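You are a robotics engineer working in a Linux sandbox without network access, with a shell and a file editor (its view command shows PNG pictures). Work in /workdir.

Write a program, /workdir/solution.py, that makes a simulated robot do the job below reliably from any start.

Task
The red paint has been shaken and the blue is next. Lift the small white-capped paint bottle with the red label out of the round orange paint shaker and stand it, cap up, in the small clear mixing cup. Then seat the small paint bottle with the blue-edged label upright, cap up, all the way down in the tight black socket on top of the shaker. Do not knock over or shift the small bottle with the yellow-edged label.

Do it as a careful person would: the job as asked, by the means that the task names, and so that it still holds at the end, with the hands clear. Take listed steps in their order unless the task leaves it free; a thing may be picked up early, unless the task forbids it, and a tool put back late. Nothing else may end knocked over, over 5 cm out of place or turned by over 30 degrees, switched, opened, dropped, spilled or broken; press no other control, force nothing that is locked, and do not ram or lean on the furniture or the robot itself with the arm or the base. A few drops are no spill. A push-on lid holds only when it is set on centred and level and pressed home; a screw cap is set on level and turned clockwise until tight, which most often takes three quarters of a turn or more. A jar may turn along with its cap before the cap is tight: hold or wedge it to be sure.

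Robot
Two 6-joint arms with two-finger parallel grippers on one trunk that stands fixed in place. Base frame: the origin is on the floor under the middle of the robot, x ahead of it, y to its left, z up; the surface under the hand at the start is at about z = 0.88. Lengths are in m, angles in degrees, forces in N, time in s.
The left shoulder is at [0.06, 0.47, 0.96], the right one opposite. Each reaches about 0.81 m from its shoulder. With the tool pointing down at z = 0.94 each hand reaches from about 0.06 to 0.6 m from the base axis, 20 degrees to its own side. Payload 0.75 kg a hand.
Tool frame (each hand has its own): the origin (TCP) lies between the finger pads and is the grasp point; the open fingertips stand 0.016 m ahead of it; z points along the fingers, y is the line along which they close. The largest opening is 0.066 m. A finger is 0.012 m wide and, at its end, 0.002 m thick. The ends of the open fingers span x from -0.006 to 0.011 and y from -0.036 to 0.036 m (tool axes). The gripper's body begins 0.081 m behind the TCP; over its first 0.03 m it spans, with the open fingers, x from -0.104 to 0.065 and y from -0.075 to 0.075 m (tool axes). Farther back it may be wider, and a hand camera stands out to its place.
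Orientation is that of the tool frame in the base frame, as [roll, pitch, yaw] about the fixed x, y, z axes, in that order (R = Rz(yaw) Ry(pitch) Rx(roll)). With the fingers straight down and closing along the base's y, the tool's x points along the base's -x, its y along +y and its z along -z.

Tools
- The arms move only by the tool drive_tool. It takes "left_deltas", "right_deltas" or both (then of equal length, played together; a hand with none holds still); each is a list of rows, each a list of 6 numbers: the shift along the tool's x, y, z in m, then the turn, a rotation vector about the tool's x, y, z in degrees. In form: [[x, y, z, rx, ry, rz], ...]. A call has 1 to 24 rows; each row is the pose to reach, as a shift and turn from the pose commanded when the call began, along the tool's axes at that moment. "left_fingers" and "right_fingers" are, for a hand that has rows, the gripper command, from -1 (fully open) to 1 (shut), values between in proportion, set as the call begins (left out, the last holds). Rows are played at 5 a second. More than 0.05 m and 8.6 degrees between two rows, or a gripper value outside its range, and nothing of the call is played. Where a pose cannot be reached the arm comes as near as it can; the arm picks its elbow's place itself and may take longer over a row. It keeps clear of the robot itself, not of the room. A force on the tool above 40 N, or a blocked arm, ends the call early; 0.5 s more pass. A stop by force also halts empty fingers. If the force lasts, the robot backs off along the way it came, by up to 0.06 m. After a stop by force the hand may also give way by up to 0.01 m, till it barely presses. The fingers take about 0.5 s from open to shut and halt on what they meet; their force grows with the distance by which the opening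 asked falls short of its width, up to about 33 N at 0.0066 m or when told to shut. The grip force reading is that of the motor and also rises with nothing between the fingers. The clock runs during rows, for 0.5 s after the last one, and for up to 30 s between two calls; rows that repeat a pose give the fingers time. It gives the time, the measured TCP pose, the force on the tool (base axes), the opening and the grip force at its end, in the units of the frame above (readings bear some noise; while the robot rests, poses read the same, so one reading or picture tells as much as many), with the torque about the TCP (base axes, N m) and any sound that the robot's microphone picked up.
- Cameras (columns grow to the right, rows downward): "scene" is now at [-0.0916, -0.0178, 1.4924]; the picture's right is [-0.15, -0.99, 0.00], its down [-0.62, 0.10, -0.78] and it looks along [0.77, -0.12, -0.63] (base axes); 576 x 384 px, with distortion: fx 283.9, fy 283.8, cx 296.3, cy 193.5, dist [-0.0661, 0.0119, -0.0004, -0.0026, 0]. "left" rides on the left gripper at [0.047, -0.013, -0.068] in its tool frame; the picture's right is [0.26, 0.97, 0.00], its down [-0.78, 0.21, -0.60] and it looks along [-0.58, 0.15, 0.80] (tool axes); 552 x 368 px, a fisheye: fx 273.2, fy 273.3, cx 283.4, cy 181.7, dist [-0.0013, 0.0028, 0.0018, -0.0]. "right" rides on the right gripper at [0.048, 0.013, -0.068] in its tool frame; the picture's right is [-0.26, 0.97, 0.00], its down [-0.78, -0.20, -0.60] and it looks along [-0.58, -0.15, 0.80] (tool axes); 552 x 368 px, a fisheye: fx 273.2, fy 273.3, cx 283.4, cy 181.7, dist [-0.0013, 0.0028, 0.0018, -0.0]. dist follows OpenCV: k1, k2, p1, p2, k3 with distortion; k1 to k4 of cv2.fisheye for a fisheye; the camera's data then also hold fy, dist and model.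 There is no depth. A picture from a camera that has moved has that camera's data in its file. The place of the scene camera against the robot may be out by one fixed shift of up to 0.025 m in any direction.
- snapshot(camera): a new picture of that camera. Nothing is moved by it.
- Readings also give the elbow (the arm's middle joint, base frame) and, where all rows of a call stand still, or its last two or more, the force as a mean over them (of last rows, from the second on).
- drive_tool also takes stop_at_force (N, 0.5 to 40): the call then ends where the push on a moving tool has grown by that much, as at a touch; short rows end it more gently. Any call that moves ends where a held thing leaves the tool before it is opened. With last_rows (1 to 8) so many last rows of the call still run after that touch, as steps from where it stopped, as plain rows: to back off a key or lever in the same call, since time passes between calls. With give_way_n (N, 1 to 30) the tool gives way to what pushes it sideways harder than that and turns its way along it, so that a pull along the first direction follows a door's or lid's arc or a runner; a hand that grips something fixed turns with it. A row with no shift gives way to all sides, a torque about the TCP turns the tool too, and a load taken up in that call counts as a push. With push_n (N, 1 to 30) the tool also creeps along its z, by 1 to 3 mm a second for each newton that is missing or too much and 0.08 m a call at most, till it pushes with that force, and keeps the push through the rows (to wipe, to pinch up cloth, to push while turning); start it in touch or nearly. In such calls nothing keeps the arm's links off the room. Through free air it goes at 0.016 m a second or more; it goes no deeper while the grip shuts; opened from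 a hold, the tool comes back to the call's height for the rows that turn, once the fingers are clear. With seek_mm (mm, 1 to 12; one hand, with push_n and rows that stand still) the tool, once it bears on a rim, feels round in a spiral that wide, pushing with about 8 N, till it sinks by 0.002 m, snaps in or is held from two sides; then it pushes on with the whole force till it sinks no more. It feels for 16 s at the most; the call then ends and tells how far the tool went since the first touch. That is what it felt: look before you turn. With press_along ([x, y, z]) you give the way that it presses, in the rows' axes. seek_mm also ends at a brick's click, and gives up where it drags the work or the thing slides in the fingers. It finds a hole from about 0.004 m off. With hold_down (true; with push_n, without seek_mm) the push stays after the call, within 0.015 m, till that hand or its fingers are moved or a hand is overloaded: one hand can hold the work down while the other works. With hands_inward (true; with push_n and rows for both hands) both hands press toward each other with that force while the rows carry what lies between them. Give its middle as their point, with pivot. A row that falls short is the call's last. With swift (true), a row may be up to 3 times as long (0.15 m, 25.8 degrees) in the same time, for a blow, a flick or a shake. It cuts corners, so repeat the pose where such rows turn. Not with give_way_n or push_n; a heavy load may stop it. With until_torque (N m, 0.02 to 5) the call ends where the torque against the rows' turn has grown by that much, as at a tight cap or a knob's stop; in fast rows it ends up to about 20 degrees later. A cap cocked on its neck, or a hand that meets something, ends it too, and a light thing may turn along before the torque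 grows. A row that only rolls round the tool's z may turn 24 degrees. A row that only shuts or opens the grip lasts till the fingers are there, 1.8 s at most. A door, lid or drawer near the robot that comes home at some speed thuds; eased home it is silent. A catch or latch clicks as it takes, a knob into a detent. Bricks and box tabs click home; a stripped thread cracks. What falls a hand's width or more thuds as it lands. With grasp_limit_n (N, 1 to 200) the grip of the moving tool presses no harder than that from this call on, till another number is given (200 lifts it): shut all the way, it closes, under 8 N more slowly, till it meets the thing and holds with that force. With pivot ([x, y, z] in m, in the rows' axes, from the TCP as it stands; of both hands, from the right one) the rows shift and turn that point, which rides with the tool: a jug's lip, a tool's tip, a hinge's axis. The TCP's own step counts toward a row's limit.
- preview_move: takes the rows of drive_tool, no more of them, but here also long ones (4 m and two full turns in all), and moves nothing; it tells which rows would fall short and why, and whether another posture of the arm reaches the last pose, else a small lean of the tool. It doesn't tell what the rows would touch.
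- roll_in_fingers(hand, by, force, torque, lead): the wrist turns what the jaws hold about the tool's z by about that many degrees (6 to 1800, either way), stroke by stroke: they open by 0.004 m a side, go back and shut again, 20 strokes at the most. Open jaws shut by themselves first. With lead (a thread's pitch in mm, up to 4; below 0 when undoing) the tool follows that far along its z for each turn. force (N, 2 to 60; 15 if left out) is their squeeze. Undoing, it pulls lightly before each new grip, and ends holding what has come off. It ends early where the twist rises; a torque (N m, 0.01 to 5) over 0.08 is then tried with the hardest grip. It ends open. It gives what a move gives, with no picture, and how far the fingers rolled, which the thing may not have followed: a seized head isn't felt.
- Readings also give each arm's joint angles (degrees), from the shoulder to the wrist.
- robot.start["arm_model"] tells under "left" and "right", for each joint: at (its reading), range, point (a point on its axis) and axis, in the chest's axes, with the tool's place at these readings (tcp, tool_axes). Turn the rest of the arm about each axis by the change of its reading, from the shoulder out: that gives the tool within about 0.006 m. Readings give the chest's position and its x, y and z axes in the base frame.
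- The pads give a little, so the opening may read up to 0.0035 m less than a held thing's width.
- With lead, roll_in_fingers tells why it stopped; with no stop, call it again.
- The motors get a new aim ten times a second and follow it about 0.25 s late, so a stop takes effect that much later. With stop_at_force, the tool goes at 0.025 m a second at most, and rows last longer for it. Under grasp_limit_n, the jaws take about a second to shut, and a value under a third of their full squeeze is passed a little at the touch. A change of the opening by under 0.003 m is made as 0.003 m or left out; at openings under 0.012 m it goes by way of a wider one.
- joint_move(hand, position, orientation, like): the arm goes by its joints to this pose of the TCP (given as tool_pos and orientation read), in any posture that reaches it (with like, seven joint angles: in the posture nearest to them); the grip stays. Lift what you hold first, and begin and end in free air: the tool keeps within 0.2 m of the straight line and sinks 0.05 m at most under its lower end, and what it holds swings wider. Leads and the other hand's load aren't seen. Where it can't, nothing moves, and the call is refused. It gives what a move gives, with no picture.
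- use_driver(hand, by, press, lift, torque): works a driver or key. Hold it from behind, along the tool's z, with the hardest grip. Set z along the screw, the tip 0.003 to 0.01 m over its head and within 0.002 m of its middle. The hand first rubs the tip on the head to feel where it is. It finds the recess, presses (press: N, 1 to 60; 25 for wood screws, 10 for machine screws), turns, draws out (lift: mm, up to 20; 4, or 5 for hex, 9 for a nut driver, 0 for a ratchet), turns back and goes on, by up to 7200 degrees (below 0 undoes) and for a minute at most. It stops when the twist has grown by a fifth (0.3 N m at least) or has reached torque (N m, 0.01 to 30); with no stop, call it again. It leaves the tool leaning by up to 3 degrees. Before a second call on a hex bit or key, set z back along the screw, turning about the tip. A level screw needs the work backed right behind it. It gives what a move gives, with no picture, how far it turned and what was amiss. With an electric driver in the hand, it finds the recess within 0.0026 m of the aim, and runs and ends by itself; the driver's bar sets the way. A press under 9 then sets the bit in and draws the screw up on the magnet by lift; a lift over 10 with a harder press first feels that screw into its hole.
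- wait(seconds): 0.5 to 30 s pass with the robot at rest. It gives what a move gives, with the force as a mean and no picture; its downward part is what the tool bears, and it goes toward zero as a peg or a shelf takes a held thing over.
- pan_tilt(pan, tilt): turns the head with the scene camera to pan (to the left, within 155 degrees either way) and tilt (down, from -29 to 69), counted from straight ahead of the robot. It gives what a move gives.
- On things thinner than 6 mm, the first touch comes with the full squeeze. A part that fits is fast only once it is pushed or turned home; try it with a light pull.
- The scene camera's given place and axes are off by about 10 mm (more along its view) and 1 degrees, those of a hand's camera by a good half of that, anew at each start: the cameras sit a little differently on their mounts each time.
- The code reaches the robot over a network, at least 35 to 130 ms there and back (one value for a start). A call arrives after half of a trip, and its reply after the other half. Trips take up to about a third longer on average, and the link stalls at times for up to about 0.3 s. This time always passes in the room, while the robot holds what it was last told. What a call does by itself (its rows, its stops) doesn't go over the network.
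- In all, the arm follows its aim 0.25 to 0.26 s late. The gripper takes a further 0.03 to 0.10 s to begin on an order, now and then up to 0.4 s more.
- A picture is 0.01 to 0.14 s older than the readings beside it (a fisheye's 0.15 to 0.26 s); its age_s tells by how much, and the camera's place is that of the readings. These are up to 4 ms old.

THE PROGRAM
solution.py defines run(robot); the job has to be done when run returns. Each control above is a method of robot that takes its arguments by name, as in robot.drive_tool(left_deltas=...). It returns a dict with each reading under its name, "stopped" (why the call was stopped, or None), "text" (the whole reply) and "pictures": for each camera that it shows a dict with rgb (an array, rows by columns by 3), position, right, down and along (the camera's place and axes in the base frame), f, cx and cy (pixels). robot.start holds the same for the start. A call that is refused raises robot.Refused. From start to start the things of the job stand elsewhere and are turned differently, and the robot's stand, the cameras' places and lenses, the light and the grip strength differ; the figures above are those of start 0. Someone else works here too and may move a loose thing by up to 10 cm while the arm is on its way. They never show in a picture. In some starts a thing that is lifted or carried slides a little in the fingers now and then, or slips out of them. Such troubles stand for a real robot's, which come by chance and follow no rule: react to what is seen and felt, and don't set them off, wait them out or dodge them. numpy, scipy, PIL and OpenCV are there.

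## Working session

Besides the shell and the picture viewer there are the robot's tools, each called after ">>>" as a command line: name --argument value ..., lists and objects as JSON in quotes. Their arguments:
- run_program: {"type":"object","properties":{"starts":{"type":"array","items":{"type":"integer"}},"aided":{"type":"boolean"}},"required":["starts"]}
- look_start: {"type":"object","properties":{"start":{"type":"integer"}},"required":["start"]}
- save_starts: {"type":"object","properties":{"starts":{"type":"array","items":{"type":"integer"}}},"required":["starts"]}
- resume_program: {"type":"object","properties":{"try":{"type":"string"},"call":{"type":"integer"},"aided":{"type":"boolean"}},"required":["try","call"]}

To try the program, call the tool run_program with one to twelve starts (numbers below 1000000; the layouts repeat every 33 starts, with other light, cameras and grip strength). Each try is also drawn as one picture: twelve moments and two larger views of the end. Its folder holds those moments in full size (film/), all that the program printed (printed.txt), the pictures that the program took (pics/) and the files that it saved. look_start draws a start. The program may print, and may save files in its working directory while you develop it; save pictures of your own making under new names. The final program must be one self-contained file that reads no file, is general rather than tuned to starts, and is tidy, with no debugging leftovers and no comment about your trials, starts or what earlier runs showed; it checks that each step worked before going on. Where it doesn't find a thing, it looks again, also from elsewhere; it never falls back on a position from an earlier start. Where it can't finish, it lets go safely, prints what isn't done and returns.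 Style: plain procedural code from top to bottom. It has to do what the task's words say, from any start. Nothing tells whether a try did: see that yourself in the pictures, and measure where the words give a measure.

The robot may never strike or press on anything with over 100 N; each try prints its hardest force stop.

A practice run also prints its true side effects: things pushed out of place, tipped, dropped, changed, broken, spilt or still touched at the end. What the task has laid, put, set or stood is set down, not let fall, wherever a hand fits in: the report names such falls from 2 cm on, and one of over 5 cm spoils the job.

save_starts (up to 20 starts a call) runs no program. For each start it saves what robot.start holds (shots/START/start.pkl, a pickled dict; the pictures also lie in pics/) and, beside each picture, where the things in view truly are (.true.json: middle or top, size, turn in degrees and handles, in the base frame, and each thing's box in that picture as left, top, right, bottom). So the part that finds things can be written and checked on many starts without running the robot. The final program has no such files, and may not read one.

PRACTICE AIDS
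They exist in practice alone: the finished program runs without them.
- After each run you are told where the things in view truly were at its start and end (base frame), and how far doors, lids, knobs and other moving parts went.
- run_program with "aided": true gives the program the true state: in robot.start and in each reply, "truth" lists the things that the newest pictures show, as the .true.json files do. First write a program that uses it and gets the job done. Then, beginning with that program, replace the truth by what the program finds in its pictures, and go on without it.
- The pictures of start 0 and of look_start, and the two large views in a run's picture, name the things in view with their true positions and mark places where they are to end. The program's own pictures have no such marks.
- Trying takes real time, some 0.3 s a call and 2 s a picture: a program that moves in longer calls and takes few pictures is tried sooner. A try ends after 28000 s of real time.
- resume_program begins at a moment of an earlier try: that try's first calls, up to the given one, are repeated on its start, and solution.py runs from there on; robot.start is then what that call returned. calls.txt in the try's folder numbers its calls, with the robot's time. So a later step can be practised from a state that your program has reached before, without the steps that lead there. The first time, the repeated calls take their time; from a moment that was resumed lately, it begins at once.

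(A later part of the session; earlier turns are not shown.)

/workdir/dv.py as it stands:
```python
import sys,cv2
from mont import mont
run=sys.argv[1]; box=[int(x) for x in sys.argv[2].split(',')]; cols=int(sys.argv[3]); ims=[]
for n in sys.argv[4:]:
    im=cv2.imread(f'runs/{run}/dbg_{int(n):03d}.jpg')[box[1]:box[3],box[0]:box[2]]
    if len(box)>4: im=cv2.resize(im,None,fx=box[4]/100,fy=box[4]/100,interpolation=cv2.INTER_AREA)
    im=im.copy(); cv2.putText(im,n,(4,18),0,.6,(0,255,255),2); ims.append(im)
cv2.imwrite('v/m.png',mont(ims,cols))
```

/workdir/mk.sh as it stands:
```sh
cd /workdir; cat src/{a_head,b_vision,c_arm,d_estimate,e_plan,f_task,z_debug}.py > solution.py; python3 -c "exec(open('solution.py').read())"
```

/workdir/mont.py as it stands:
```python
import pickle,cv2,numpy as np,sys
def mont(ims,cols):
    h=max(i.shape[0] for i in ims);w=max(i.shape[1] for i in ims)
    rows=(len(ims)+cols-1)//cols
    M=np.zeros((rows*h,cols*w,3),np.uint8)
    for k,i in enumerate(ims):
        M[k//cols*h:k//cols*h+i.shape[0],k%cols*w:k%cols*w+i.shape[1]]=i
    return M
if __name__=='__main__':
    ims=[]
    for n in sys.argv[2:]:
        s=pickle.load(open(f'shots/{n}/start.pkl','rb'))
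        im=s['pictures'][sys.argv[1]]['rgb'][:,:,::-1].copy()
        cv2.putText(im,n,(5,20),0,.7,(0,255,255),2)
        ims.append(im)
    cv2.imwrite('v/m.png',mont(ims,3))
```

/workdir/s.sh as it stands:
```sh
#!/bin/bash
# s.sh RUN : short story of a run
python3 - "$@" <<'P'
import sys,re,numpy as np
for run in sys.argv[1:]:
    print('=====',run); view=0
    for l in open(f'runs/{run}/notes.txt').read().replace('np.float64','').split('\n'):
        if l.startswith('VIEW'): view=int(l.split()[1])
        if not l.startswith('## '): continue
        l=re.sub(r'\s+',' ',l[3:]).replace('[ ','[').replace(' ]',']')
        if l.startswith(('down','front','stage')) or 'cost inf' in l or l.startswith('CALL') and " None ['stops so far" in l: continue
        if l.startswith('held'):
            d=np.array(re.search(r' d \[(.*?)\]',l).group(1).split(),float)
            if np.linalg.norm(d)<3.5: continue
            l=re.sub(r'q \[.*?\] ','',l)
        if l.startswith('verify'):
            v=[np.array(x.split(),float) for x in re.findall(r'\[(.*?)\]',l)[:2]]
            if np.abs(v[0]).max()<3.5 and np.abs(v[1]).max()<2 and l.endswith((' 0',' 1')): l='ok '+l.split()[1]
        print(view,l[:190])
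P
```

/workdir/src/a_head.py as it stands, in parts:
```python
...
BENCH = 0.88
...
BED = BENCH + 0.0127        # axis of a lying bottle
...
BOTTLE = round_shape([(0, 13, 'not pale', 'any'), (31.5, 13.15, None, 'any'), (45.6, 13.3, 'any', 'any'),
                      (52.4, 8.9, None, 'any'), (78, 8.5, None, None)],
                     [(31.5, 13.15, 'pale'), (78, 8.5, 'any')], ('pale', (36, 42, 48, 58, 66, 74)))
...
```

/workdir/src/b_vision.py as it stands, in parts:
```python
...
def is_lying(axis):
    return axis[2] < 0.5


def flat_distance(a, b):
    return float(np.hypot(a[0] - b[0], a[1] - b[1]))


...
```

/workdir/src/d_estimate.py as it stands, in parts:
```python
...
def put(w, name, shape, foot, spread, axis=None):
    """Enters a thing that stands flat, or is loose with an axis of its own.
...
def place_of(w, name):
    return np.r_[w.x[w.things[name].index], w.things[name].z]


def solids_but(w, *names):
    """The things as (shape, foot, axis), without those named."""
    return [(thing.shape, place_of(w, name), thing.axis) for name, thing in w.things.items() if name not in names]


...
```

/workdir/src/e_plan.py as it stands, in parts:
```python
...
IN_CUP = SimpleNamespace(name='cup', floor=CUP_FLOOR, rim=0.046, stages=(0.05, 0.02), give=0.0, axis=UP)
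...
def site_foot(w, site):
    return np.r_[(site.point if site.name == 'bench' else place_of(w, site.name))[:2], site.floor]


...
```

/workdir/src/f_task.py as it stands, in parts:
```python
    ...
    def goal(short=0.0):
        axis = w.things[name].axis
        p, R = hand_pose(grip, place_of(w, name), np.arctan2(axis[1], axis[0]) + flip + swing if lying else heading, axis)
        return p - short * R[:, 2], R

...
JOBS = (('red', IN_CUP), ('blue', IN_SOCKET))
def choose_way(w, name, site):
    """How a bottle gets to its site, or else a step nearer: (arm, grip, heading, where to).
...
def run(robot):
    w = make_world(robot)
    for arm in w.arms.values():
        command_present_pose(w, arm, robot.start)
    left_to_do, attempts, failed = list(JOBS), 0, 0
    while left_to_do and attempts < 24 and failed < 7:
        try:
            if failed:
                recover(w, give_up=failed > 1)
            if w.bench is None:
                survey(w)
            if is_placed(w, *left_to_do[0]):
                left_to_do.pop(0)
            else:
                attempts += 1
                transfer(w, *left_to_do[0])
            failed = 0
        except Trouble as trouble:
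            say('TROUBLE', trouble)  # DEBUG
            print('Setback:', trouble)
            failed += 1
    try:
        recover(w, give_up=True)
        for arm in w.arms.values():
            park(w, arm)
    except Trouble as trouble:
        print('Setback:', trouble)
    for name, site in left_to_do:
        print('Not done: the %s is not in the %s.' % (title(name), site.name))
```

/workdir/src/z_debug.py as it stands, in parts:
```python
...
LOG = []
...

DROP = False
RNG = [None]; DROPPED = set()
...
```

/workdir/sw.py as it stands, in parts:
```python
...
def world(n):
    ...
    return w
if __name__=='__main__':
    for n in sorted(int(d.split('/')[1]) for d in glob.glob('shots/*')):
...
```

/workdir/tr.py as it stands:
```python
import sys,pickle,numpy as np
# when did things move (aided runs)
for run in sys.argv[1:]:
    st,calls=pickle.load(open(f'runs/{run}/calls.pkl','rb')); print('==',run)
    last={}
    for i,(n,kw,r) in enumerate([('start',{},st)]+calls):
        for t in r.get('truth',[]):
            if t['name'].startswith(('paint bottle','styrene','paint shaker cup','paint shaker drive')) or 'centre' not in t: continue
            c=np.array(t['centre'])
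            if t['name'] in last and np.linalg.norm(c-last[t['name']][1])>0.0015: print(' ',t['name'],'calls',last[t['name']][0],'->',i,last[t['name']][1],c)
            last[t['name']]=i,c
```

>>> run_program --starts '[1,16,25,17]' --aided true

```text
start 1: the program ran to its end; ended at 320 s after 183 calls; force stops 0; side effects: none; picture: runs/014_start1/film.png
truly, at the start (base frame, m): paint bottle middle [0.53, -0.1, 0.988], turned 90.0 degrees; funnel cup top [0.393, 0.156, 0.884], turned -86.0 degrees; paint bottle middle [0.415, -0.1, 0.917], turned -90.0 degrees; vortex cup top [0.53, -0.1, 0.951], turned -90.0 degrees; paint bottle middle [0.415, -0.16, 0.917], turned -90.0 degrees; red paint can nozzle middle [0.5, 0.055, 1.07], slid to -0.0 (shut 0.0, open 0.003); primer can nozzle middle [0.5, 0.14, 1.07], slid to -0.0 (shut 0.0, open 0.003); red paint can middle [0.5, 0.055, 0.97], turned -90.0 degrees; mixing cup middle [0.393, 0.156, 0.905], turned -86.0 degrees; paint bottle cap middle [0.415, -0.1, 0.946], turned -90.0 degrees; spray booth power switch middle [0.462, 0.255, 1.242], turned to -9.0 degrees (shut -9.0, open 9.0); primer can middle [0.5, 0.14, 0.97], turned -90.0 degrees; paint bottle cap middle [0.53, -0.1, 1.017], turned 90.0 degrees; paint bottle cap middle [0.415, -0.16, 0.946], turned -90.0 degrees; filament dryer start button middle [0.24, -0.932, 0.914], slid to -0.0 (shut 0.0, open 0.003); vacuum former vacuum switch middle [0.48, -0.561, 0.93], turned to -9.0 degrees (shut -9.0, open 9.0)
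truly, at the end (base frame, m): paint bottle middle [0.394, 0.156, 0.921], turned 92.0 degrees; funnel cup top [0.393, 0.156, 0.884], turned -86.0 degrees; paint bottle middle [0.53, -0.099, 0.988], turned -122.0 degrees; vortex cup top [0.53, -0.1, 0.951], turned -90.0 degrees; paint bottle middle [0.415, -0.16, 0.917], turned -90.0 degrees; spray booth power switch middle [0.462, 0.255, 1.242], turned to -9.0 degrees (shut -9.0, open 9.0); vacuum former power switch middle [0.479, -0.381, 0.93], turned to -9.0 degrees (shut -9.0, open 9.0); paint bottle cap middle [0.394, 0.156, 0.95], turned 92.0 degrees; vacuum former vacuum switch middle [0.48, -0.561, 0.93], turned to -9.0 degrees (shut -9.0, open 9.0); paint bottle cap middle [0.415, -0.16, 0.946], turned -90.0 degrees; soap mould pattern middle [0.44, -0.25, 0.891], turned -90.0 degrees; mixing cup middle [0.393, 0.156, 0.905], turned -86.0 degrees; vacuum former frame middle [0.574, -0.471, 0.999], slid to -0.0 (shut 0.0, open 0.195); primer can nozzle middle [0.5, 0.14, 1.07], slid to -0.0 (shut 0.0, open 0.003); vacuum former clamp ring middle [0.601, -0.498, 1.006], turned to -0.0 degrees (shut 0.0, open 92.0); vacuum former middle [0.619, -0.47, 1.085], turned -90.0 degrees
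truly, parts that move: red paint can nozzle slides from 0 (shut) to 3 (open) mm: -0 at the start, -0 to -0 on the way, -0 at the end; primer can nozzle slides from 0 (shut) to 3 (open) mm: -0 at the start, -0 to -0 on the way, -0 at the end; spray booth power switch turns from -9 (shut) to 9 (open) degrees: -9 at the start, -9 to -9 on the way, -9 at the end; filament dryer start button slides from 0 (shut) to 3 (open) mm: -0 at the start, -0 to -0 on the way, -0 at the end; vacuum former vacuum switch turns from -9 (shut) to 9 (open) degrees: -9 at the start, -9 to -9 on the way, -9 at the end; paint shaker cup slides from 0 (shut) to 4 (open) mm: -0 at the start, -0 to 4 on the way, -0 at the end; vacuum former power switch turns from -9 (shut) to 9 (open) degrees: -9 at the start, -9 to -9 on the way, -9 at the end; vacuum former frame slides from 0 (shut) to 195 (open) mm: -0 at the start, -0 to -0 on the way, -0 at the end

start 16: the program ran to its end; ended at 269 s after 138 calls; force stops 0; side effects: none; picture: runs/014_start16/film.png
truly, at the start (base frame, m): paint bottle middle [0.48, -0.05, 0.988], turned 90.0 degrees; funnel cup top [0.354, 0.206, 0.884], turned 86.0 degrees; paint bottle middle [0.365, -0.05, 0.917], turned -90.0 degrees; vortex cup top [0.48, -0.05, 0.951], turned -90.0 degrees; paint bottle middle [0.365, -0.11, 0.917], turned -90.0 degrees; red paint can nozzle middle [0.45, 0.105, 1.07], slid to -0.0 (shut 0.0, open 0.003); primer can nozzle middle [0.45, 0.19, 1.07], slid to -0.0 (shut 0.0, open 0.003); paint bottle cap middle [0.365, -0.11, 0.946], turned -90.0 degrees; paint bottle cap middle [0.365, -0.05, 0.946], turned -90.0 degrees; paint bottle cap middle [0.48, -0.05, 1.017], turned 90.0 degrees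; red paint can middle [0.45, 0.105, 0.97], turned -90.0 degrees; soap mould pattern middle [0.39, -0.2, 0.891], turned -90.0 degrees; primer can middle [0.45, 0.19, 0.97], turned -90.0 degrees; mixing cup middle [0.354, 0.206, 0.905], turned 86.0 degrees; paint shaker cup middle [0.48, -0.05, 0.952], slid to -0.0 (shut 0.0, open 0.004); vacuum former power switch middle [0.431, -0.33, 0.93], turned to -9.0 degrees (shut -9.0, open 9.0)
truly, at the end (base frame, m): paint bottle middle [0.355, 0.204, 0.921], turned 129.0 degrees; funnel cup top [0.354, 0.206, 0.884], turned 86.0 degrees; paint bottle middle [0.48, -0.05, 0.988], turned -120.0 degrees; vortex cup top [0.48, -0.05, 0.951], turned -90.0 degrees; paint bottle middle [0.365, -0.11, 0.917], turned -90.0 degrees; spray booth power switch middle [0.413, 0.305, 1.242], turned to -9.0 degrees (shut -9.0, open 9.0); paint bottle cap middle [0.355, 0.204, 0.95], turned 129.0 degrees; vacuum former power switch middle [0.431, -0.33, 0.93], turned to -9.0 degrees (shut -9.0, open 9.0); vacuum former vacuum switch middle [0.431, -0.51, 0.93], turned to -9.0 degrees (shut -9.0, open 9.0); primer can nozzle middle [0.45, 0.19, 1.07], slid to -0.0 (shut 0.0, open 0.003); mixing cup middle [0.354, 0.206, 0.905], turned 86.0 degrees; vacuum former frame middle [0.525, -0.42, 0.999], slid to -0.0 (shut 0.0, open 0.195); vacuum former clamp ring middle [0.552, -0.448, 1.006], turned to -0.0 degrees (shut 0.0, open 92.0); primer can middle [0.45, 0.19, 0.97], turned -90.0 degrees; vacuum former middle [0.57, -0.42, 1.085], turned -90.0 degrees; soap mould pattern middle [0.39, -0.2, 0.891], turned -90.0 degrees
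truly, parts that move: red paint can nozzle slides from 0 (shut) to 3 (open) mm: -0 at the start, -0 to -0 on the way, -0 at the end; primer can nozzle slides from 0 (shut) to 3 (open) mm: -0 at the start, -0 to -0 on the way, -0 at the end; paint shaker cup slides from 0 (shut) to 4 (open) mm: -0 at the start, -0 to 4 on the way, -0 at the end; vacuum former power switch turns from -9 (shut) to 9 (open) degrees: -9 at the start, -9 to -9 on the way, -9 at the end; vacuum former vacuum switch turns from -9 (shut) to 9 (open) degrees: -9 at the start, -9 to -9 on the way, -9 at the end; vacuum former frame slides from 0 (shut) to 195 (open) mm: -0 at the start, -0 to -0 on the way, -0 at the end; vacuum former clamp ring turns from 0 (shut) to 92 (open) degrees: -0 at the start, -0 to -0 on the way, -0 at the end; spray booth power switch turns from -9 (shut) to 9 (open) degrees: -9 at the start, -9 to -9 on the way, -9 at the end

start 25: the program ran to its end; ended at 308 s after 181 calls; force stops 0; side effects: none; picture: runs/014_start25/film.png
truly, at the start (base frame, m): paint bottle middle [0.53, -0.05, 0.988], turned 90.0 degrees; funnel cup top [0.402, 0.166, 0.884], turned -8.0 degrees; paint bottle middle [0.415, -0.05, 0.917], turned -90.0 degrees; vortex cup top [0.53, -0.05, 0.951], turned -90.0 degrees; paint bottle middle [0.415, -0.11, 0.917], turned -90.0 degrees; red paint can nozzle middle [0.5, 0.105, 1.07], slid to -0.0 (shut 0.0, open 0.003); primer can nozzle middle [0.5, 0.19, 1.07], slid to -0.0 (shut 0.0, open 0.003); mixing cup middle [0.402, 0.166, 0.905], turned -8.0 degrees; paint bottle cap middle [0.415, -0.05, 0.946], turned -90.0 degrees; red paint can middle [0.5, 0.105, 0.97], turned -90.0 degrees; spray booth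 power switch middle [0.462, 0.305, 1.242], turned to -9.0 degrees (shut -9.0, open 9.0); primer can middle [0.5, 0.19, 0.97], turned -90.0 degrees; filament dryer start button middle [0.24, -0.882, 0.914], slid to -0.0 (shut 0.0, open 0.003); paint bottle cap middle [0.415, -0.11, 0.946], turned -90.0 degrees; paint bottle cap middle [0.53, -0.05, 1.017], turned 90.0 degrees; vacuum former vacuum switch middle [0.481, -0.51, 0.93], turned to -9.0 degrees (shut -9.0, open 9.0)
truly, at the end (base frame, m): paint bottle middle [0.404, 0.163, 0.921], turned 112.0 degrees; funnel cup top [0.402, 0.166, 0.884], turned -8.0 degrees; paint bottle middle [0.53, -0.05, 0.988], turned -42.0 degrees; vortex cup top [0.53, -0.05, 0.951], turned -90.0 degrees; paint bottle middle [0.415, -0.11, 0.917], turned -90.0 degrees; spray booth power switch middle [0.462, 0.305, 1.242], turned to -9.0 degrees (shut -9.0, open 9.0); vacuum former power switch middle [0.481, -0.33, 0.93], turned to -9.0 degrees (shut -9.0, open 9.0); vacuum former vacuum switch middle [0.481, -0.51, 0.93], turned to -9.0 degrees (shut -9.0, open 9.0); paint bottle cap middle [0.404, 0.163, 0.95], turned 112.0 degrees; primer can nozzle middle [0.5, 0.19, 1.07], slid to -0.0 (shut 0.0, open 0.003); mixing cup middle [0.402, 0.166, 0.905], turned -8.0 degrees; vacuum former frame middle [0.575, -0.42, 0.999], slid to -0.0 (shut 0.0, open 0.195); soap mould pattern middle [0.44, -0.2, 0.891], turned -90.0 degrees; primer can middle [0.5, 0.19, 0.97], turned -90.0 degrees; paint bottle cap middle [0.415, -0.11, 0.946], turned -90.0 degrees; vacuum former clamp ring middle [0.602, -0.448, 1.006], turned to -0.0 degrees (shut 0.0, open 92.0)
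truly, parts that move: red paint can nozzle slides from 0 (shut) to 3 (open) mm: -0 at the start, -0 to -0 on the way, -0 at the end; primer can nozzle slides from 0 (shut) to 3 (open) mm: -0 at the start, -0 to -0 on the way, -0 at the end; spray booth power switch turns from -9 (shut) to 9 (open) degrees: -9 at the start, -9 to -9 on the way, -9 at the end; filament dryer start button slides from 0 (shut) to 3 (open) mm: -0 at the start, -0 to -0 on the way, -0 at the end; vacuum former vacuum switch turns from -9 (shut) to 9 (open) degrees: -9 at the start, -9 to -9 on the way, -9 at the end; vacuum former power switch turns from -9 (shut) to 9 (open) degrees: -9 at the start, -9 to -9 on the way, -9 at the end; paint shaker cup slides from 0 (shut) to 4 (open) mm: -0 at the start, -0 to 4 on the way, -0 at the end; vacuum former frame slides from 0 (shut) to 195 (open) mm: -0 at the start, -0 to -0 on the way, -0 at the end

start 17: the program ran to its end; ended at 196 s after 128 calls; force stops 0; side effects: none; picture: runs/014_start17/film.png
truly, at the start (base frame, m): paint bottle middle [0.48, -0.05, 0.988], turned 90.0 degrees; funnel cup top [0.367, 0.136, 0.884], turned -80.0 degrees; paint bottle middle [0.365, -0.05, 0.917], turned -90.0 degrees; vortex cup top [0.48, -0.05, 0.951], turned -90.0 degrees; paint bottle middle [0.365, -0.11, 0.917], turned -90.0 degrees; red paint can nozzle middle [0.45, 0.105, 1.07], slid to -0.0 (shut 0.0, open 0.003); primer can nozzle middle [0.45, 0.19, 1.07], slid to -0.0 (shut 0.0, open 0.003); paint bottle cap middle [0.365, -0.11, 0.946], turned -90.0 degrees; paint bottle cap middle [0.365, -0.05, 0.946], turned -90.0 degrees; red paint can middle [0.45, 0.105, 0.97], turned -90.0 degrees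; paint bottle cap middle [0.48, -0.05, 1.017], turned 90.0 degrees; mixing cup middle [0.367, 0.136, 0.905], turned -80.0 degrees; spray booth power switch middle [0.413, 0.305, 1.242], turned to -9.0 degrees (shut -9.0, open 9.0); primer can middle [0.45, 0.19, 0.97], turned -90.0 degrees; paint shaker cup middle [0.48, -0.05, 0.952], slid to -0.0 (shut 0.0, open 0.004); soap mould pattern middle [0.39, -0.2, 0.891], turned -90.0 degrees
truly, at the end (base frame, m): paint bottle middle [0.368, 0.137, 0.921], turned 108.0 degrees; funnel cup top [0.367, 0.136, 0.884], turned -80.0 degrees; paint bottle middle [0.48, -0.05, 0.988], turned -112.0 degrees; vortex cup top [0.48, -0.05, 0.951], turned -90.0 degrees; paint bottle middle [0.365, -0.11, 0.917], turned -90.0 degrees; spray booth power switch middle [0.413, 0.305, 1.242], turned to -9.0 degrees (shut -9.0, open 9.0); vacuum former power switch middle [0.431, -0.33, 0.93], turned to -9.0 degrees (shut -9.0, open 9.0); vacuum former vacuum switch middle [0.431, -0.51, 0.93], turned to -9.0 degrees (shut -9.0, open 9.0); primer can nozzle middle [0.45, 0.19, 1.07], slid to -0.0 (shut 0.0, open 0.003); vacuum former frame middle [0.525, -0.42, 0.999], slid to -0.0 (shut 0.0, open 0.195); paint bottle cap middle [0.368, 0.137, 0.95], turned 108.0 degrees; primer can middle [0.45, 0.19, 0.97], turned -90.0 degrees; vacuum former clamp ring middle [0.552, -0.448, 1.006], turned to -0.0 degrees (shut 0.0, open 92.0); soap mould pattern middle [0.39, -0.2, 0.891], turned -90.0 degrees; vacuum former middle [0.57, -0.42, 1.085], turned -90.0 degrees; paint bottle cap middle [0.365, -0.11, 0.946], turned -90.0 degrees
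truly, parts that move: red paint can nozzle slides from 0 (shut) to 3 (open) mm: -0 at the start, -0 to -0 on the way, -0 at the end; primer can nozzle slides from 0 (shut) to 3 (open) mm: -0 at the start, -0 to -0 on the way, -0 at the end; spray booth power switch turns from -9 (shut) to 9 (open) degrees: -9 at the start, -9 to -9 on the way, -9 at the end; paint shaker cup slides from 0 (shut) to 4 (open) mm: -0 at the start, -0 to 2.6 on the way, -0 at the end; vacuum former power switch turns from -9 (shut) to 9 (open) degrees: -9 at the start, -9 to -9 on the way, -9 at the end; vacuum former vacuum switch turns from -9 (shut) to 9 (open) degrees: -9 at the start, -9 to -9 on the way, -9 at the end; vacuum former frame slides from 0 (shut) to 195 (open) mm: -0 at the start, -0 to -0 on the way, -0 at the end; vacuum former clamp ring turns from 0 (shut) to 92 (open) degrees: -0 at the start, -0 to -0 on the way, -0 at the end
```

```bash
cd /workdir && ./s.sh 014_start1 014_start16 014_start25 014_start17
```

```text
===== 014_start1
4 plan red right cost 4.5 of 15 10 pitch 58 hang 0.071 swing 0 from [0.534 -0.101 0.951] [0. 0. 1.] to bench [0.43 -0.02 0.88] [0. 0. 1.]
7 pick red miss [0.4 0.3 0.3] gap 0.0158 shifted [0.3 -0.3 0.2] TRUE [0.53, -0.1, 0.988] tilt 0 [0.535 -0.102 0.988]
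13 plan red left cost 2.3 of 34 1 pitch 60 hang 0.071 swing 20 from [0.43 -0.017 0.88] [0. 0. 1.] to cup [0.4 0.16 0.88] [0. 0. 1.]
18 pick red miss [-0.5 -0.4 1.5] gap 0.0158 shifted [0.2 0.3 -0.] TRUE [0.425, -0.016, 0.917] tilt 0 [0.427 -0.016 0.917]
25 ok red
26 verify red [0.5 1.4 1.1] [-1. 2.2] TRUE [0.394, 0.156, 0.921] tilt 0
28 plan blue right cost 1.3 of 28 1 pitch 55 hang 0.071 swing 30 from [0.417 -0.1 0.88] [0. 0. 1.] to shaker [0.53 -0.1 0.95] [0. 0. 1.]
31 pick blue miss [1. -0.1 -0.4] gap 0.016 shifted [-0.3 -0.6 -0.9] TRUE [0.414, -0.099, 0.917] tilt 1 [0.418 -0.1 0.917]
36 ok blue
37 ok blue
===== 014_start16
4 plan red left cost 4.2 of 25 6 pitch 42 hang 0.070 swing 0 from [0.476 -0.048 0.951] [0. 0. 1.] to cup [0.35 0.21 0.88] [0. 0. 1.]
9 pick red miss [-0.5 -0.2 0.2] gap 0.0158 shifted [-0.3 0.5 -0.4] TRUE [0.48, -0.049, 0.988] tilt 0 [0.478 -0.049 0.988]
16 ok red
17 ok red
19 plan blue right cost 0.8 of 34 1 pitch 58 hang 0.071 swing 20 from [0.363 -0.049 0.88] [0. 0. 1.] to shaker [0.48 -0.05 0.95] [0. 0. 1.]
22 pick blue miss [1.2 -0.1 0.1] gap 0.0158 shifted [0.2 -0.3 -0.2] TRUE [0.365, -0.05, 0.917] tilt 1 [0.363 -0.048 0.917]
27 ok blue
===== 014_start25
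4 plan red right cost 5.1 of 15 5 pitch 50 hang 0.071 swing 0 from [0.547 -0.06 0.951] [0. 0. 1.] to bench [0.43 0.04 0.88] [0. 0. 1.]
7 pick red miss [-0.8 -0.4 -1.2] gap 0.0159 shifted [0.9 -0.2 0.8] TRUE [0.531, -0.05, 0.988] tilt 1 [0.548 -0.061 0.988]
13 plan red left cost 2.0 of 32 1 pitch 60 hang 0.071 swing 0 from [0.431 0.043 0.88] [0. 0. 1.] to cup [0.42 0.16 0.88] [0. 0. 1.]
18 pick red miss [-0.8 -0.1 0.] gap 0.0159 shifted [0.8 1.1 0.3] TRUE [0.413, 0.052, 0.917] tilt 0 [0.419 0.051 0.917]
25 ok red
26 ok red
28 plan blue right cost 3.1 of 32 1 pitch 48 hang 0.070 swing -45 from [0.422 -0.05 0.88] [0. 0. 1.] to shaker [0.54 -0.05 0.95] [0. 0. 1.]
31 pick blue miss [-0.3 -0.5 -0.2] gap 0.0159 shifted [0.2 -0.1 0.5] TRUE [0.415, -0.05, 0.917] tilt 0 [0.422 -0.05 0.917]
35 held [50.7 -0.6 57.5] d [3.8 -0.1 0.9] [44.8 0.1] world [0.5389 -0.0481 0.945] [1. 0.5] TRUE [0.531, -0.048, 0.985] tilt 1
36 ok blue
37 ok blue
===== 014_start17
4 plan red right cost 2.7 of 24 1 pitch 40 hang 0.070 swing -20 from [0.486 -0.052 0.951] [0. 0. 1.] to cup [0.37 0.13 0.88] [0. 0. 1.]
7 pick red miss [0.4 -0.4 -0.] gap 0.016 shifted [-0.6 0.4 0.3] TRUE [0.48, -0.049, 0.988] tilt 1 [0.487 -0.052 0.988]
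14 ok red
15 ok red
17 plan blue right cost 1.1 of 34 1 pitch 55 hang 0.071 swing 20 from [0.372 -0.051 0.88] [0. 0. 1.] to shaker [0.49 -0.05 0.95] [0. 0. 1.]
20 pick blue miss [0.7 0.1 1.1] gap 0.016 shifted [-0.6 -1.1 -0.3] TRUE [0.365, -0.05, 0.917] tilt 1 [0.372 -0.051 0.917]
25 ok blue
26 ok blue
```

```bash
cd /workdir && cp -r src old/src_014 && sed -i 's/^DROP = False/DROP = True/' src/z_debug.py && sed -i 's/attempts < 24 and failed < 7/attempts < 24 and failed < 5/' src/f_task.py && bash mk.sh
```

```text
(no output)
```

>>> run_program --starts '[19,20,21]' --aided true

```text
start 19: the program ran to its end; ended at 190 s after 90 calls; force stops 0; side effects: paint yellow tipped; paint yellow was pushed out of place; picture: runs/015_start19/film.png
truly, at the start (base frame, m): paint bottle middle [0.48, -0.15, 0.988], turned 90.0 degrees; funnel cup top [0.36, -0.001, 0.884], turned 103.0 degrees; paint bottle middle [0.365, -0.15, 0.917], turned -90.0 degrees; vortex cup top [0.48, -0.15, 0.951], turned -90.0 degrees; paint bottle middle [0.365, -0.21, 0.917], turned -90.0 degrees; paint bottle cap middle [0.365, -0.21, 0.946], turned -90.0 degrees; paint bottle cap middle [0.365, -0.15, 0.946], turned -90.0 degrees; paint bottle cap middle [0.48, -0.15, 1.017], turned 90.0 degrees; soap mould pattern middle [0.39, -0.3, 0.891], turned -90.0 degrees; desk sign blank middle [0.54, 0.4, 0.955], turned -90.0 degrees; vacuum former power switch middle [0.431, -0.43, 0.93], turned to -9.0 degrees (shut -9.0, open 9.0); paint shaker cup middle [0.48, -0.15, 0.952], slid to -0.0 (shut 0.0, open 0.004); spray booth power switch middle [0.414, 0.205, 1.243], turned to -9.0 degrees (shut -9.0, open 9.0); spray booth turntable middle [0.54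, 0.4, 0.892], turned to -0.0 degrees (shut 0.0, open 360.0); paint shaker middle [0.48, -0.15, 0.911], turned -90.0 degrees; vacuum former frame middle [0.525, -0.52, 0.999], slid to -0.0 (shut 0.0, open 0.195)
truly, at the end (base frame, m): paint bottle middle [0.392, -0.179, 0.892], turned -3.0 degrees; funnel cup top [0.36, -0.001, 0.884], turned 103.0 degrees; paint bottle middle [0.365, -0.15, 0.917], turned -90.0 degrees; vortex cup top [0.48, -0.15, 0.951], turned -90.0 degrees; paint bottle middle [0.354, -0.257, 0.892], turned 148.0 degrees; vacuum former power switch middle [0.431, -0.43, 0.93], turned to -9.0 degrees (shut -9.0, open 9.0); spray booth power switch middle [0.413, 0.205, 1.242], turned to -9.0 degrees (shut -9.0, open 9.0); paint bottle cap middle [0.338, -0.282, 0.892], turned 148.0 degrees; soap mould pattern middle [0.391, -0.301, 0.891], turned -91.0 degrees; paint bottle cap middle [0.365, -0.15, 0.946], turned -90.0 degrees; vacuum former frame middle [0.525, -0.52, 0.999], slid to -0.0 (shut 0.0, open 0.195); vacuum former vacuum switch middle [0.431, -0.61, 0.93], turned to -9.0 degrees (shut -9.0, open 9.0); paint bottle cap middle [0.391, -0.208, 0.892], turned -3.0 degrees; vacuum former middle [0.57, -0.52, 1.085], turned -90.0 degrees; vacuum former clamp ring middle [0.552, -0.548, 1.006], turned to -0.0 degrees (shut 0.0, open 92.0); desk sign blank middle [0.54, 0.4, 0.954], turned -90.0 degrees
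truly, parts that move: vacuum former power switch turns from -9 (shut) to 9 (open) degrees: -9 at the start, -9 to -9 on the way, -9 at the end; paint shaker cup slides from 0 (shut) to 4 (open) mm: -0 at the start, -0 to -0 on the way, -0 at the end; spray booth power switch turns from -9 (shut) to 9 (open) degrees: -9 at the start, -9 to -9 on the way, -9 at the end; spray booth turntable turns from 0 (shut) to 360 (open) degrees: -0 at the start, -0 to -0 on the way, -0 at the end; vacuum former frame slides from 0 (shut) to 195 (open) mm: -0 at the start, -0 to -0 on the way, -0 at the end; vacuum former vacuum switch turns from -9 (shut) to 9 (open) degrees: -9 at the start, -9 to -9 on the way, -9 at the end; vacuum former clamp ring turns from 0 (shut) to 92 (open) degrees: -0 at the start, -0 to -0 on the way, -0 at the end; red paint can nozzle slides from 0 (shut) to 3 (open) mm: -0 at the start, -0 to -0 on the way, -0 at the end
Setback: the bottle slipped out of the fingers
Setback: no arm can take the red bottle to the cup
Setback: no arm can take the red bottle to the cup
Setback: no arm can take the red bottle to the cup
Setback: no arm can take the red bottle to the cup
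Not done: the red bottle is not in the cup.
Not done: the blue bottle is not in the shaker.

start 20: the program ran to its end; ended at 164 s after 85 calls; force stops 0; side effects: none; picture: runs/015_start20/film.png
truly, at the start (base frame, m): paint bottle middle [0.53, -0.15, 0.988], turned 90.0 degrees; funnel cup top [0.414, 0.023, 0.884], turned -170.0 degrees; paint bottle middle [0.415, -0.15, 0.917], turned -90.0 degrees; vortex cup top [0.53, -0.15, 0.951], turned -90.0 degrees; paint bottle middle [0.415, -0.21, 0.917], turned -90.0 degrees; paint bottle cap middle [0.415, -0.21, 0.946], turned -90.0 degrees; paint bottle cap middle [0.415, -0.15, 0.946], turned -90.0 degrees; paint bottle cap middle [0.53, -0.15, 1.017], turned 90.0 degrees; red paint can nozzle middle [0.5, 0.005, 1.07], slid to -0.0 (shut 0.0, open 0.003); paint shaker cup middle [0.53, -0.15, 0.952], slid to -0.0 (shut 0.0, open 0.004); soap mould pattern middle [0.44, -0.3, 0.891], turned -90.0 degrees; spray booth power switch middle [0.463, 0.205, 1.242], turned to -9.0 degrees (shut -9.0, open 9.0); paint shaker middle [0.53, -0.15, 0.911], turned -90.0 degrees; red paint can middle [0.5, 0.005, 0.97], turned -90.0 degrees; mixing cup middle [0.414, 0.023, 0.905], turned -170.0 degrees; primer can nozzle middle [0.5, 0.09, 1.07], slid to -0.0 (shut 0.0, open 0.003)
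truly, at the end (base frame, m): paint bottle middle [0.506, -0.066, 0.892], turned 145.0 degrees; funnel cup top [0.414, 0.023, 0.884], turned -170.0 degrees; paint bottle middle [0.415, -0.15, 0.917], turned -90.0 degrees; vortex cup top [0.53, -0.15, 0.951], turned -90.0 degrees; paint bottle middle [0.415, -0.21, 0.917], turned -90.0 degrees; spray booth power switch middle [0.463, 0.205, 1.242], turned to -9.0 degrees (shut -9.0, open 9.0); vacuum former power switch middle [0.481, -0.43, 0.93], turned to -9.0 degrees (shut -9.0, open 9.0); paint bottle cap middle [0.415, -0.21, 0.946], turned -90.0 degrees; soap mould pattern middle [0.44, -0.3, 0.891], turned -90.0 degrees; paint bottle cap middle [0.415, -0.15, 0.946], turned -90.0 degrees; vacuum former vacuum switch middle [0.481, -0.61, 0.93], turned to -9.0 degrees (shut -9.0, open 9.0); vacuum former frame middle [0.575, -0.52, 0.999], slid to -0.0 (shut 0.0, open 0.195); vacuum former middle [0.62, -0.52, 1.085], turned -90.0 degrees; vacuum former clamp ring middle [0.602, -0.548, 1.006], turned to -0.0 degrees (shut 0.0, open 92.0); desk sign blank middle [0.59, 0.4, 0.954], turned -90.0 degrees; primer can nozzle middle [0.5, 0.09, 1.07], slid to -0.0 (shut 0.0, open 0.003)
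truly, parts that move: red paint can nozzle slides from 0 (shut) to 3 (open) mm: -0 at the start, -0 to -0 on the way, -0 at the end; paint shaker cup slides from 0 (shut) to 4 (open) mm: -0 at the start, -0 to -0 on the way, -0 at the end; spray booth power switch turns from -9 (shut) to 9 (open) degrees: -9 at the start, -9 to -9 on the way, -9 at the end; primer can nozzle slides from 0 (shut) to 3 (open) mm: -0 at the start, -0 to -0 on the way, -0 at the end; spray booth turntable turns from 0 (shut) to 360 (open) degrees: 0 at the start, 0 to 0 on the way, 0 at the end; vacuum former power switch turns from -9 (shut) to 9 (open) degrees: -9 at the start, -9 to -9 on the way, -9 at the end; vacuum former vacuum switch turns from -9 (shut) to 9 (open) degrees: -9 at the start, -9 to -9 on the way, -9 at the end; vacuum former frame slides from 0 (shut) to 195 (open) mm: -0 at the start, -0 to -0 on the way, -0 at the end
Setback: the bottle slipped out of the fingers
Setback: no arm can take the red bottle to the cup
Setback: no arm can take the red bottle to the cup
Setback: no arm can take the red bottle to the cup
Setback: no arm can take the red bottle to the cup
Not done: the red bottle is not in the cup.
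Not done: the blue bottle is not in the shaker.

start 21: the program ran to its end; ended at 1487 s after 372 calls; force stops 0; side effects: paint blue on the floor; paint blue/cap on the floor; picture: runs/015_start21/film.png
truly, at the start (base frame, m): paint bottle middle [0.53, -0.15, 0.988], turned 90.0 degrees; funnel cup top [0.402, 0.003, 0.884], turned -179.0 degrees; paint bottle middle [0.415, -0.15, 0.917], turned -90.0 degrees; vortex cup top [0.53, -0.15, 0.951], turned -90.0 degrees; paint bottle middle [0.415, -0.21, 0.917], turned -90.0 degrees; paint bottle cap middle [0.415, -0.21, 0.946], turned -90.0 degrees; primer can nozzle middle [0.5, 0.09, 1.07], slid to -0.0 (shut 0.0, open 0.003); red paint can nozzle middle [0.5, 0.005, 1.07], slid to -0.0 (shut 0.0, open 0.003); paint bottle cap middle [0.415, -0.15, 0.946], turned -90.0 degrees; spray booth power switch middle [0.463, 0.205, 1.242], turned to -9.0 degrees (shut -9.0, open 9.0); paint bottle cap middle [0.53, -0.15, 1.017], turned 90.0 degrees; mixing cup middle [0.402, 0.003, 0.905], turned -179.0 degrees; soap mould pattern middle [0.44, -0.3, 0.891], turned -90.0 degrees; primer can middle [0.5, 0.09, 0.97], turned -90.0 degrees; red paint can middle [0.5, 0.005, 0.97], turned -90.0 degrees; paint shaker cup middle [0.53, -0.15, 0.952], slid to -0.0 (shut 0.0, open 0.004)
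truly, at the end (base frame, m): paint bottle middle [0.402, 0.003, 0.921], turned 166.0 degrees; funnel cup top [0.402, 0.003, 0.884], turned -179.0 degrees; paint bottle middle [0.229, -0.241, 0.012], turned 109.0 degrees; vortex cup top [0.53, -0.15, 0.951], turned -90.0 degrees; paint bottle middle [0.415, -0.21, 0.917], turned -90.0 degrees; paint bottle cap middle [0.415, -0.21, 0.946], turned -90.0 degrees; vacuum former power switch middle [0.481, -0.43, 0.93], turned to -9.0 degrees (shut -9.0, open 9.0); spray booth power switch middle [0.463, 0.205, 1.242], turned to -9.0 degrees (shut -9.0, open 9.0); soap mould pattern middle [0.44, -0.3, 0.891], turned -90.0 degrees; vacuum former vacuum switch middle [0.481, -0.61, 0.93], turned to -9.0 degrees (shut -9.0, open 9.0); vacuum former frame middle [0.575, -0.52, 0.999], slid to -0.0 (shut 0.0, open 0.195); vacuum former middle [0.62, -0.52, 1.085], turned -90.0 degrees; vacuum former clamp ring middle [0.602, -0.548, 1.006], turned to -0.0 degrees (shut 0.0, open 92.0); desk sign blank middle [0.59, 0.4, 0.954], turned -90.0 degrees
truly, parts that move: primer can nozzle slides from 0 (shut) to 3 (open) mm: -0 at the start, -0 to -0 on the way, -0 at the end; red paint can nozzle slides from 0 (shut) to 3 (open) mm: -0 at the start, -0 to -0 on the way, -0 at the end; spray booth power switch turns from -9 (shut) to 9 (open) degrees: -9 at the start, -9 to -9 on the way, -9 at the end; paint shaker cup slides from 0 (shut) to 4 (open) mm: -0 at the start, -0 to -0 on the way, -0 at the end; vacuum former power switch turns from -9 (shut) to 9 (open) degrees: -9 at the start, -9 to -9 on the way, -9 at the end; vacuum former frame slides from 0 (shut) to 195 (open) mm: -0 at the start, -0 to -0 on the way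, -0 at the end; vacuum former clamp ring turns from 0 (shut) to 92 (open) degrees: -0 at the start, -0 to -0 on the way, -0 at the end; vacuum former vacuum switch turns from -9 (shut) to 9 (open) degrees: -9 at the start, -9 to -9 on the way, -9 at the end
Setback: the bottle slipped out of the fingers
Setback: the blue bottle is nowhere to be seen
Setback: the blue bottle is nowhere to be seen
Setback: the blue bottle is nowhere to be seen
Setback: the blue bottle is nowhere to be seen
Setback: the blue bottle is nowhere to be seen
Not done: the blue bottle is not in the shaker.
```

```bash
cd /workdir && ./s.sh 015_start19 015_start20 015_start21
```

```text
===== 015_start19
4 plan red right cost 0.0 of 17 1 pitch 63 hang 0.071 swing 0 from [0.478 -0.145 0.951] [0. 0. 1.] to cup [0.36 0. 0.88] [0. 0. 1.]
7 pick red miss [-0.3 -0.3 -0.5] gap 0.0156 shifted [0.6 -0. 0.7] TRUE [0.48, -0.15, 0.988] tilt 0 [0.479 -0.145 0.988]
8 DROP red [0.416 -0.132 0.965]
8 CALL 40 drive_tool 69.2 None ['heard: thud']
8 TROUBLE the bottle slipped out of the fingers
13 TROUBLE no arm can take the red bottle to the cup
15 TROUBLE no arm can take the red bottle to the cup
17 TROUBLE no arm can take the red bottle to the cup
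19 TROUBLE no arm can take the red bottle to the cup
===== 015_start20
4 plan red right cost 0.1 of 17 1 pitch 58 hang 0.071 swing 0 from [0.531 -0.155 0.951] [0. 0. 1.] to cup [0.42 0.02 0.88] [0. 0. 1.]
7 pick red miss [-0.9 0.3 1.4] gap 0.0158 shifted [0.5 0.2 0.1] TRUE [0.53, -0.15, 0.988] tilt 1 [0.531 -0.155 0.988]
8 held [41.7 -0. 69.8] d [6.3 -0.6 9.7] [57.5 -0.] world [0.5329 -0.1547 0.9742] [-0.2 0.] TRUE [0.532, -0.15, 1.012] tilt 0
8 DROP red [0.476 -0.143 0.966]
8 CALL 38 drive_tool 72.0 None ['heard: thud']
8 TROUBLE the bottle slipped out of the fingers
12 TROUBLE no arm can take the red bottle to the cup
14 TROUBLE no arm can take the red bottle to the cup
16 TROUBLE no arm can take the red bottle to the cup
18 TROUBLE no arm can take the red bottle to the cup
===== 015_start21
4 plan red right cost 0.0 of 17 1 pitch 63 hang 0.071 swing 0 from [0.529 -0.156 0.951] [0. 0. 1.] to cup [0.4 -0. 0.88] [0. 0. 1.]
7 pick red miss [-0.6 0.3 0.6] gap 0.0158 shifted [-0.5 0.3 -0.1] TRUE [0.53, -0.15, 0.988] tilt 0 [0.531 -0.156 0.988]
8 DROP red [0.508 -0.155 0.985]
8 CALL 41 drive_tool 79.0 None ['heard: thud, thud']
8 TROUBLE the bottle slipped out of the fingers
11 plan red right cost 4.5 of 47 2 pitch 40 hang 0.071 swing 99 from [0.433 -0.169 0.893] [-0.74 0.67 0.] to bench [0.4 -0.14 0.88] [0. 0. 1.]
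14 pick red miss [-0.8 -0.6 1.4] gap 0.0158 shifted [0.1 0.1 0.3] TRUE [0.407, -0.139, 0.892] tilt 90 [0.406 -0.145 0.893]
20 plan red right cost 0.3 of 26 1 pitch 63 hang 0.071 swing 20 from [0.401 -0.14 0.88] [0. 0. 1.] to cup [0.4 -0. 0.88] [0. 0. 1.]
23 pick red miss [0.6 -0.2 -0.5] gap 0.0158 shifted [-0.2 -0.1 0.2] TRUE [0.4, -0.135, 0.917] tilt 1 [0.401 -0.14 0.917]
30 ok red
31 ok red
43 TROUBLE the blue bottle is nowhere to be seen
55 TROUBLE the blue bottle is nowhere to be seen
67 TROUBLE the blue bottle is nowhere to be seen
79 TROUBLE the blue bottle is nowhere to be seen
91 TROUBLE the blue bottle is nowhere to be seen
```

```bash
cd /workdir && python3 tr.py 015_start21 | cut -c1-200 | head -30; python3 dv.py 015_start21 0,0,1104,736,45 4 9 11 12 14 15 16 17 19
```

```text
== 015_start21
```

View /workdir/v/m.png

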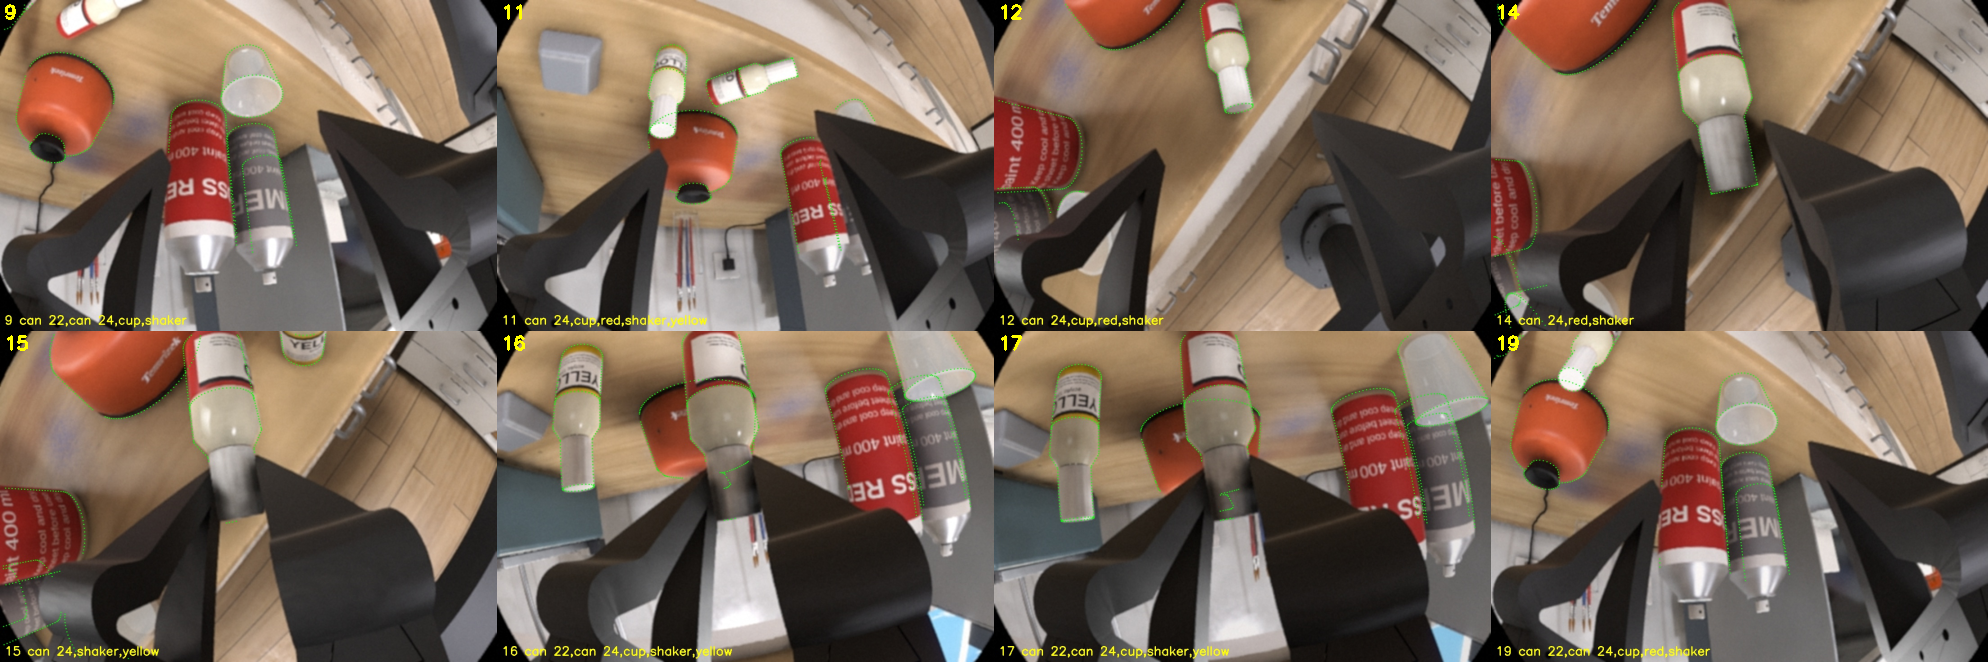

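```bash
cd /workdir && cat > mc.py <<'P'
from sw import *
import sw
def cases(n,count,seed):
    rng=np.random.default_rng(seed)
    while count:
        w=world(n); name=['red','blue'][count%2]; s=place_of(w,'shaker')
        if name=='blue': put(w,'red',BOTTLE,site_foot(w,IN_CUP),.001)
        del w.things[name]
        mid=s+[rng.uniform(-.15,.02),rng.uniform(-.1,.13),BED-BENCH]; a=rng.uniform(0,2*np.pi); ax=np.array([np.cos(a),np.sin(a),0])
        ok=all(flat_distance(mid+t*ax,f)>sh.profile[0,1]+r for sh,f,_ in solids_but(w) for t,r in ((-.035,.013),(-.018,.013),(0,.013),(.02,.009),(.037,.009)))
        if not ok: continue
        put(w,name,BOTTLE,mid-.039*ax,.001,ax); count-=1
        yield w,name,mid-s,a
if __name__=='__main__':
    good=tot=0
    for n in map(int,sys.argv[2:]):
        for w,name,mid,a in cases(n,int(sys.argv[1]),n):
            site=dict(JOBS)[name]; t=time.time(); out=[]; done=False
            for k in range(5):
                try: arm,grip,heading,goal=choose_way(w,name,site)
                except Trouble as e: out.append('FAIL'); break
                l=LOG[-1].split(); out.append('%s %s p%s %s'%(arm.hand[0].upper(),l[5],l[10],goal.name+('L' if is_lying(goal.axis) else '')))
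                put(w,name,BOTTLE,site_foot(w,goal),.001,goal.axis if is_lying(goal.axis) else None)
                if not is_lying(goal.axis): done=True; break
            good+=done; tot+=1
            print(n,name,mid[:2].round(2),round(np.degrees(a)),' | '.join(out),'%.0fs'%(time.time()-t),flush=True)
    print(good,tot)
P
export OMP_NUM_THREADS=1 OPENBLAS_NUM_THREADS=1; (timeout 560 python3 mc.py 14 0 > v/mc0.txt &  timeout 560 python3 mc.py 14 4 > v/mc4.txt; wait); cat v/mc0.txt v/mc4.txt
```

```text
0 red [-0.15  0.09] 329 R 10.3 p-0 benchL | R 6.8 p15 cup 22s
0 blue [-0.05  0.07] 196 R 5.4 p40 bench 13s
0 red [0.01 0.09] 1 FAIL 2s
0 blue [-0.12  0.1 ] 195 R 9.3 p30 bench 8s
0 red [-0.13  0.05] 233 R 10.7 p15 cup 6s
0 blue [-0.07  0.1 ] 336 R 19.1 p-165 benchL | R 7.2 p15 bench 21s
0 red [-0.09  0.03] 116 R 8.5 p15 cup 9s
0 blue [-0.11  0.1 ] 21 R 15.3 p-15 benchL | R 7.2 p15 bench 17s
0 red [-0.13  0.04] 334 R 12.6 p-0 benchL | R 8.9 p15 cup 36s
0 blue [-0.08  0.07] 256 R 8.8 p-0 benchL | R 4.3 p40 bench 25s
0 red [-0.14  0.07] 221 R 6.7 p25 cup 13s
0 blue [-0.15  0.07] 6 R 7.4 p15 bench 6s
0 red [-0.14  0.09] 24 R 14.1 p180 benchL | R 6.4 p30 bench 37s
0 blue [-0.1   0.03] 199 R 4.5 p40 bench 14s
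13 14
4 red [-0.06  0.11] 172 R 9.6 p30 bench 15s
4 blue [-0.08  0.08] 354 R 12.2 p-15 benchL | R 6.5 p15 bench 34s
4 red [-0.09  0.12] 334 FAIL 5s
4 blue [-0.12  0.04] 254 R 5.8 p15 bench 8s
4 red [-0.11  0.06] 277 R 11.2 p-0 benchL | R 4.8 p40 bench 29s
4 blue [-0.12  0.01] 130 R 6.0 p15 bench 13s
4 red [-0.14  0.11] 193 R 4.7 p40 bench 17s
4 blue [-0.09  0.12] 155 L 19.8 p15 benchL | R 7.7 p15 bench 14s
4 red [-0.07  0.12] 325 FAIL 1s
4 blue [-0.08 -0.03] 291 R 12.7 p-0 benchL | R 5.9 p15 bench 31s
4 red [-0.06 -0.08] 252 R 8.5 p15 cup 7s
4 blue [-0.06  0.06] 32 R 12.3 p-15 benchL | R 6.5 p15 bench 30s
4 red [-0.09  0.05] 205 R 11.8 p15 benchL | R 4.8 p40 bench 24s
4 blue [-0.14 -0.01] 173 R 4.6 p40 bench 9s
12 14
```

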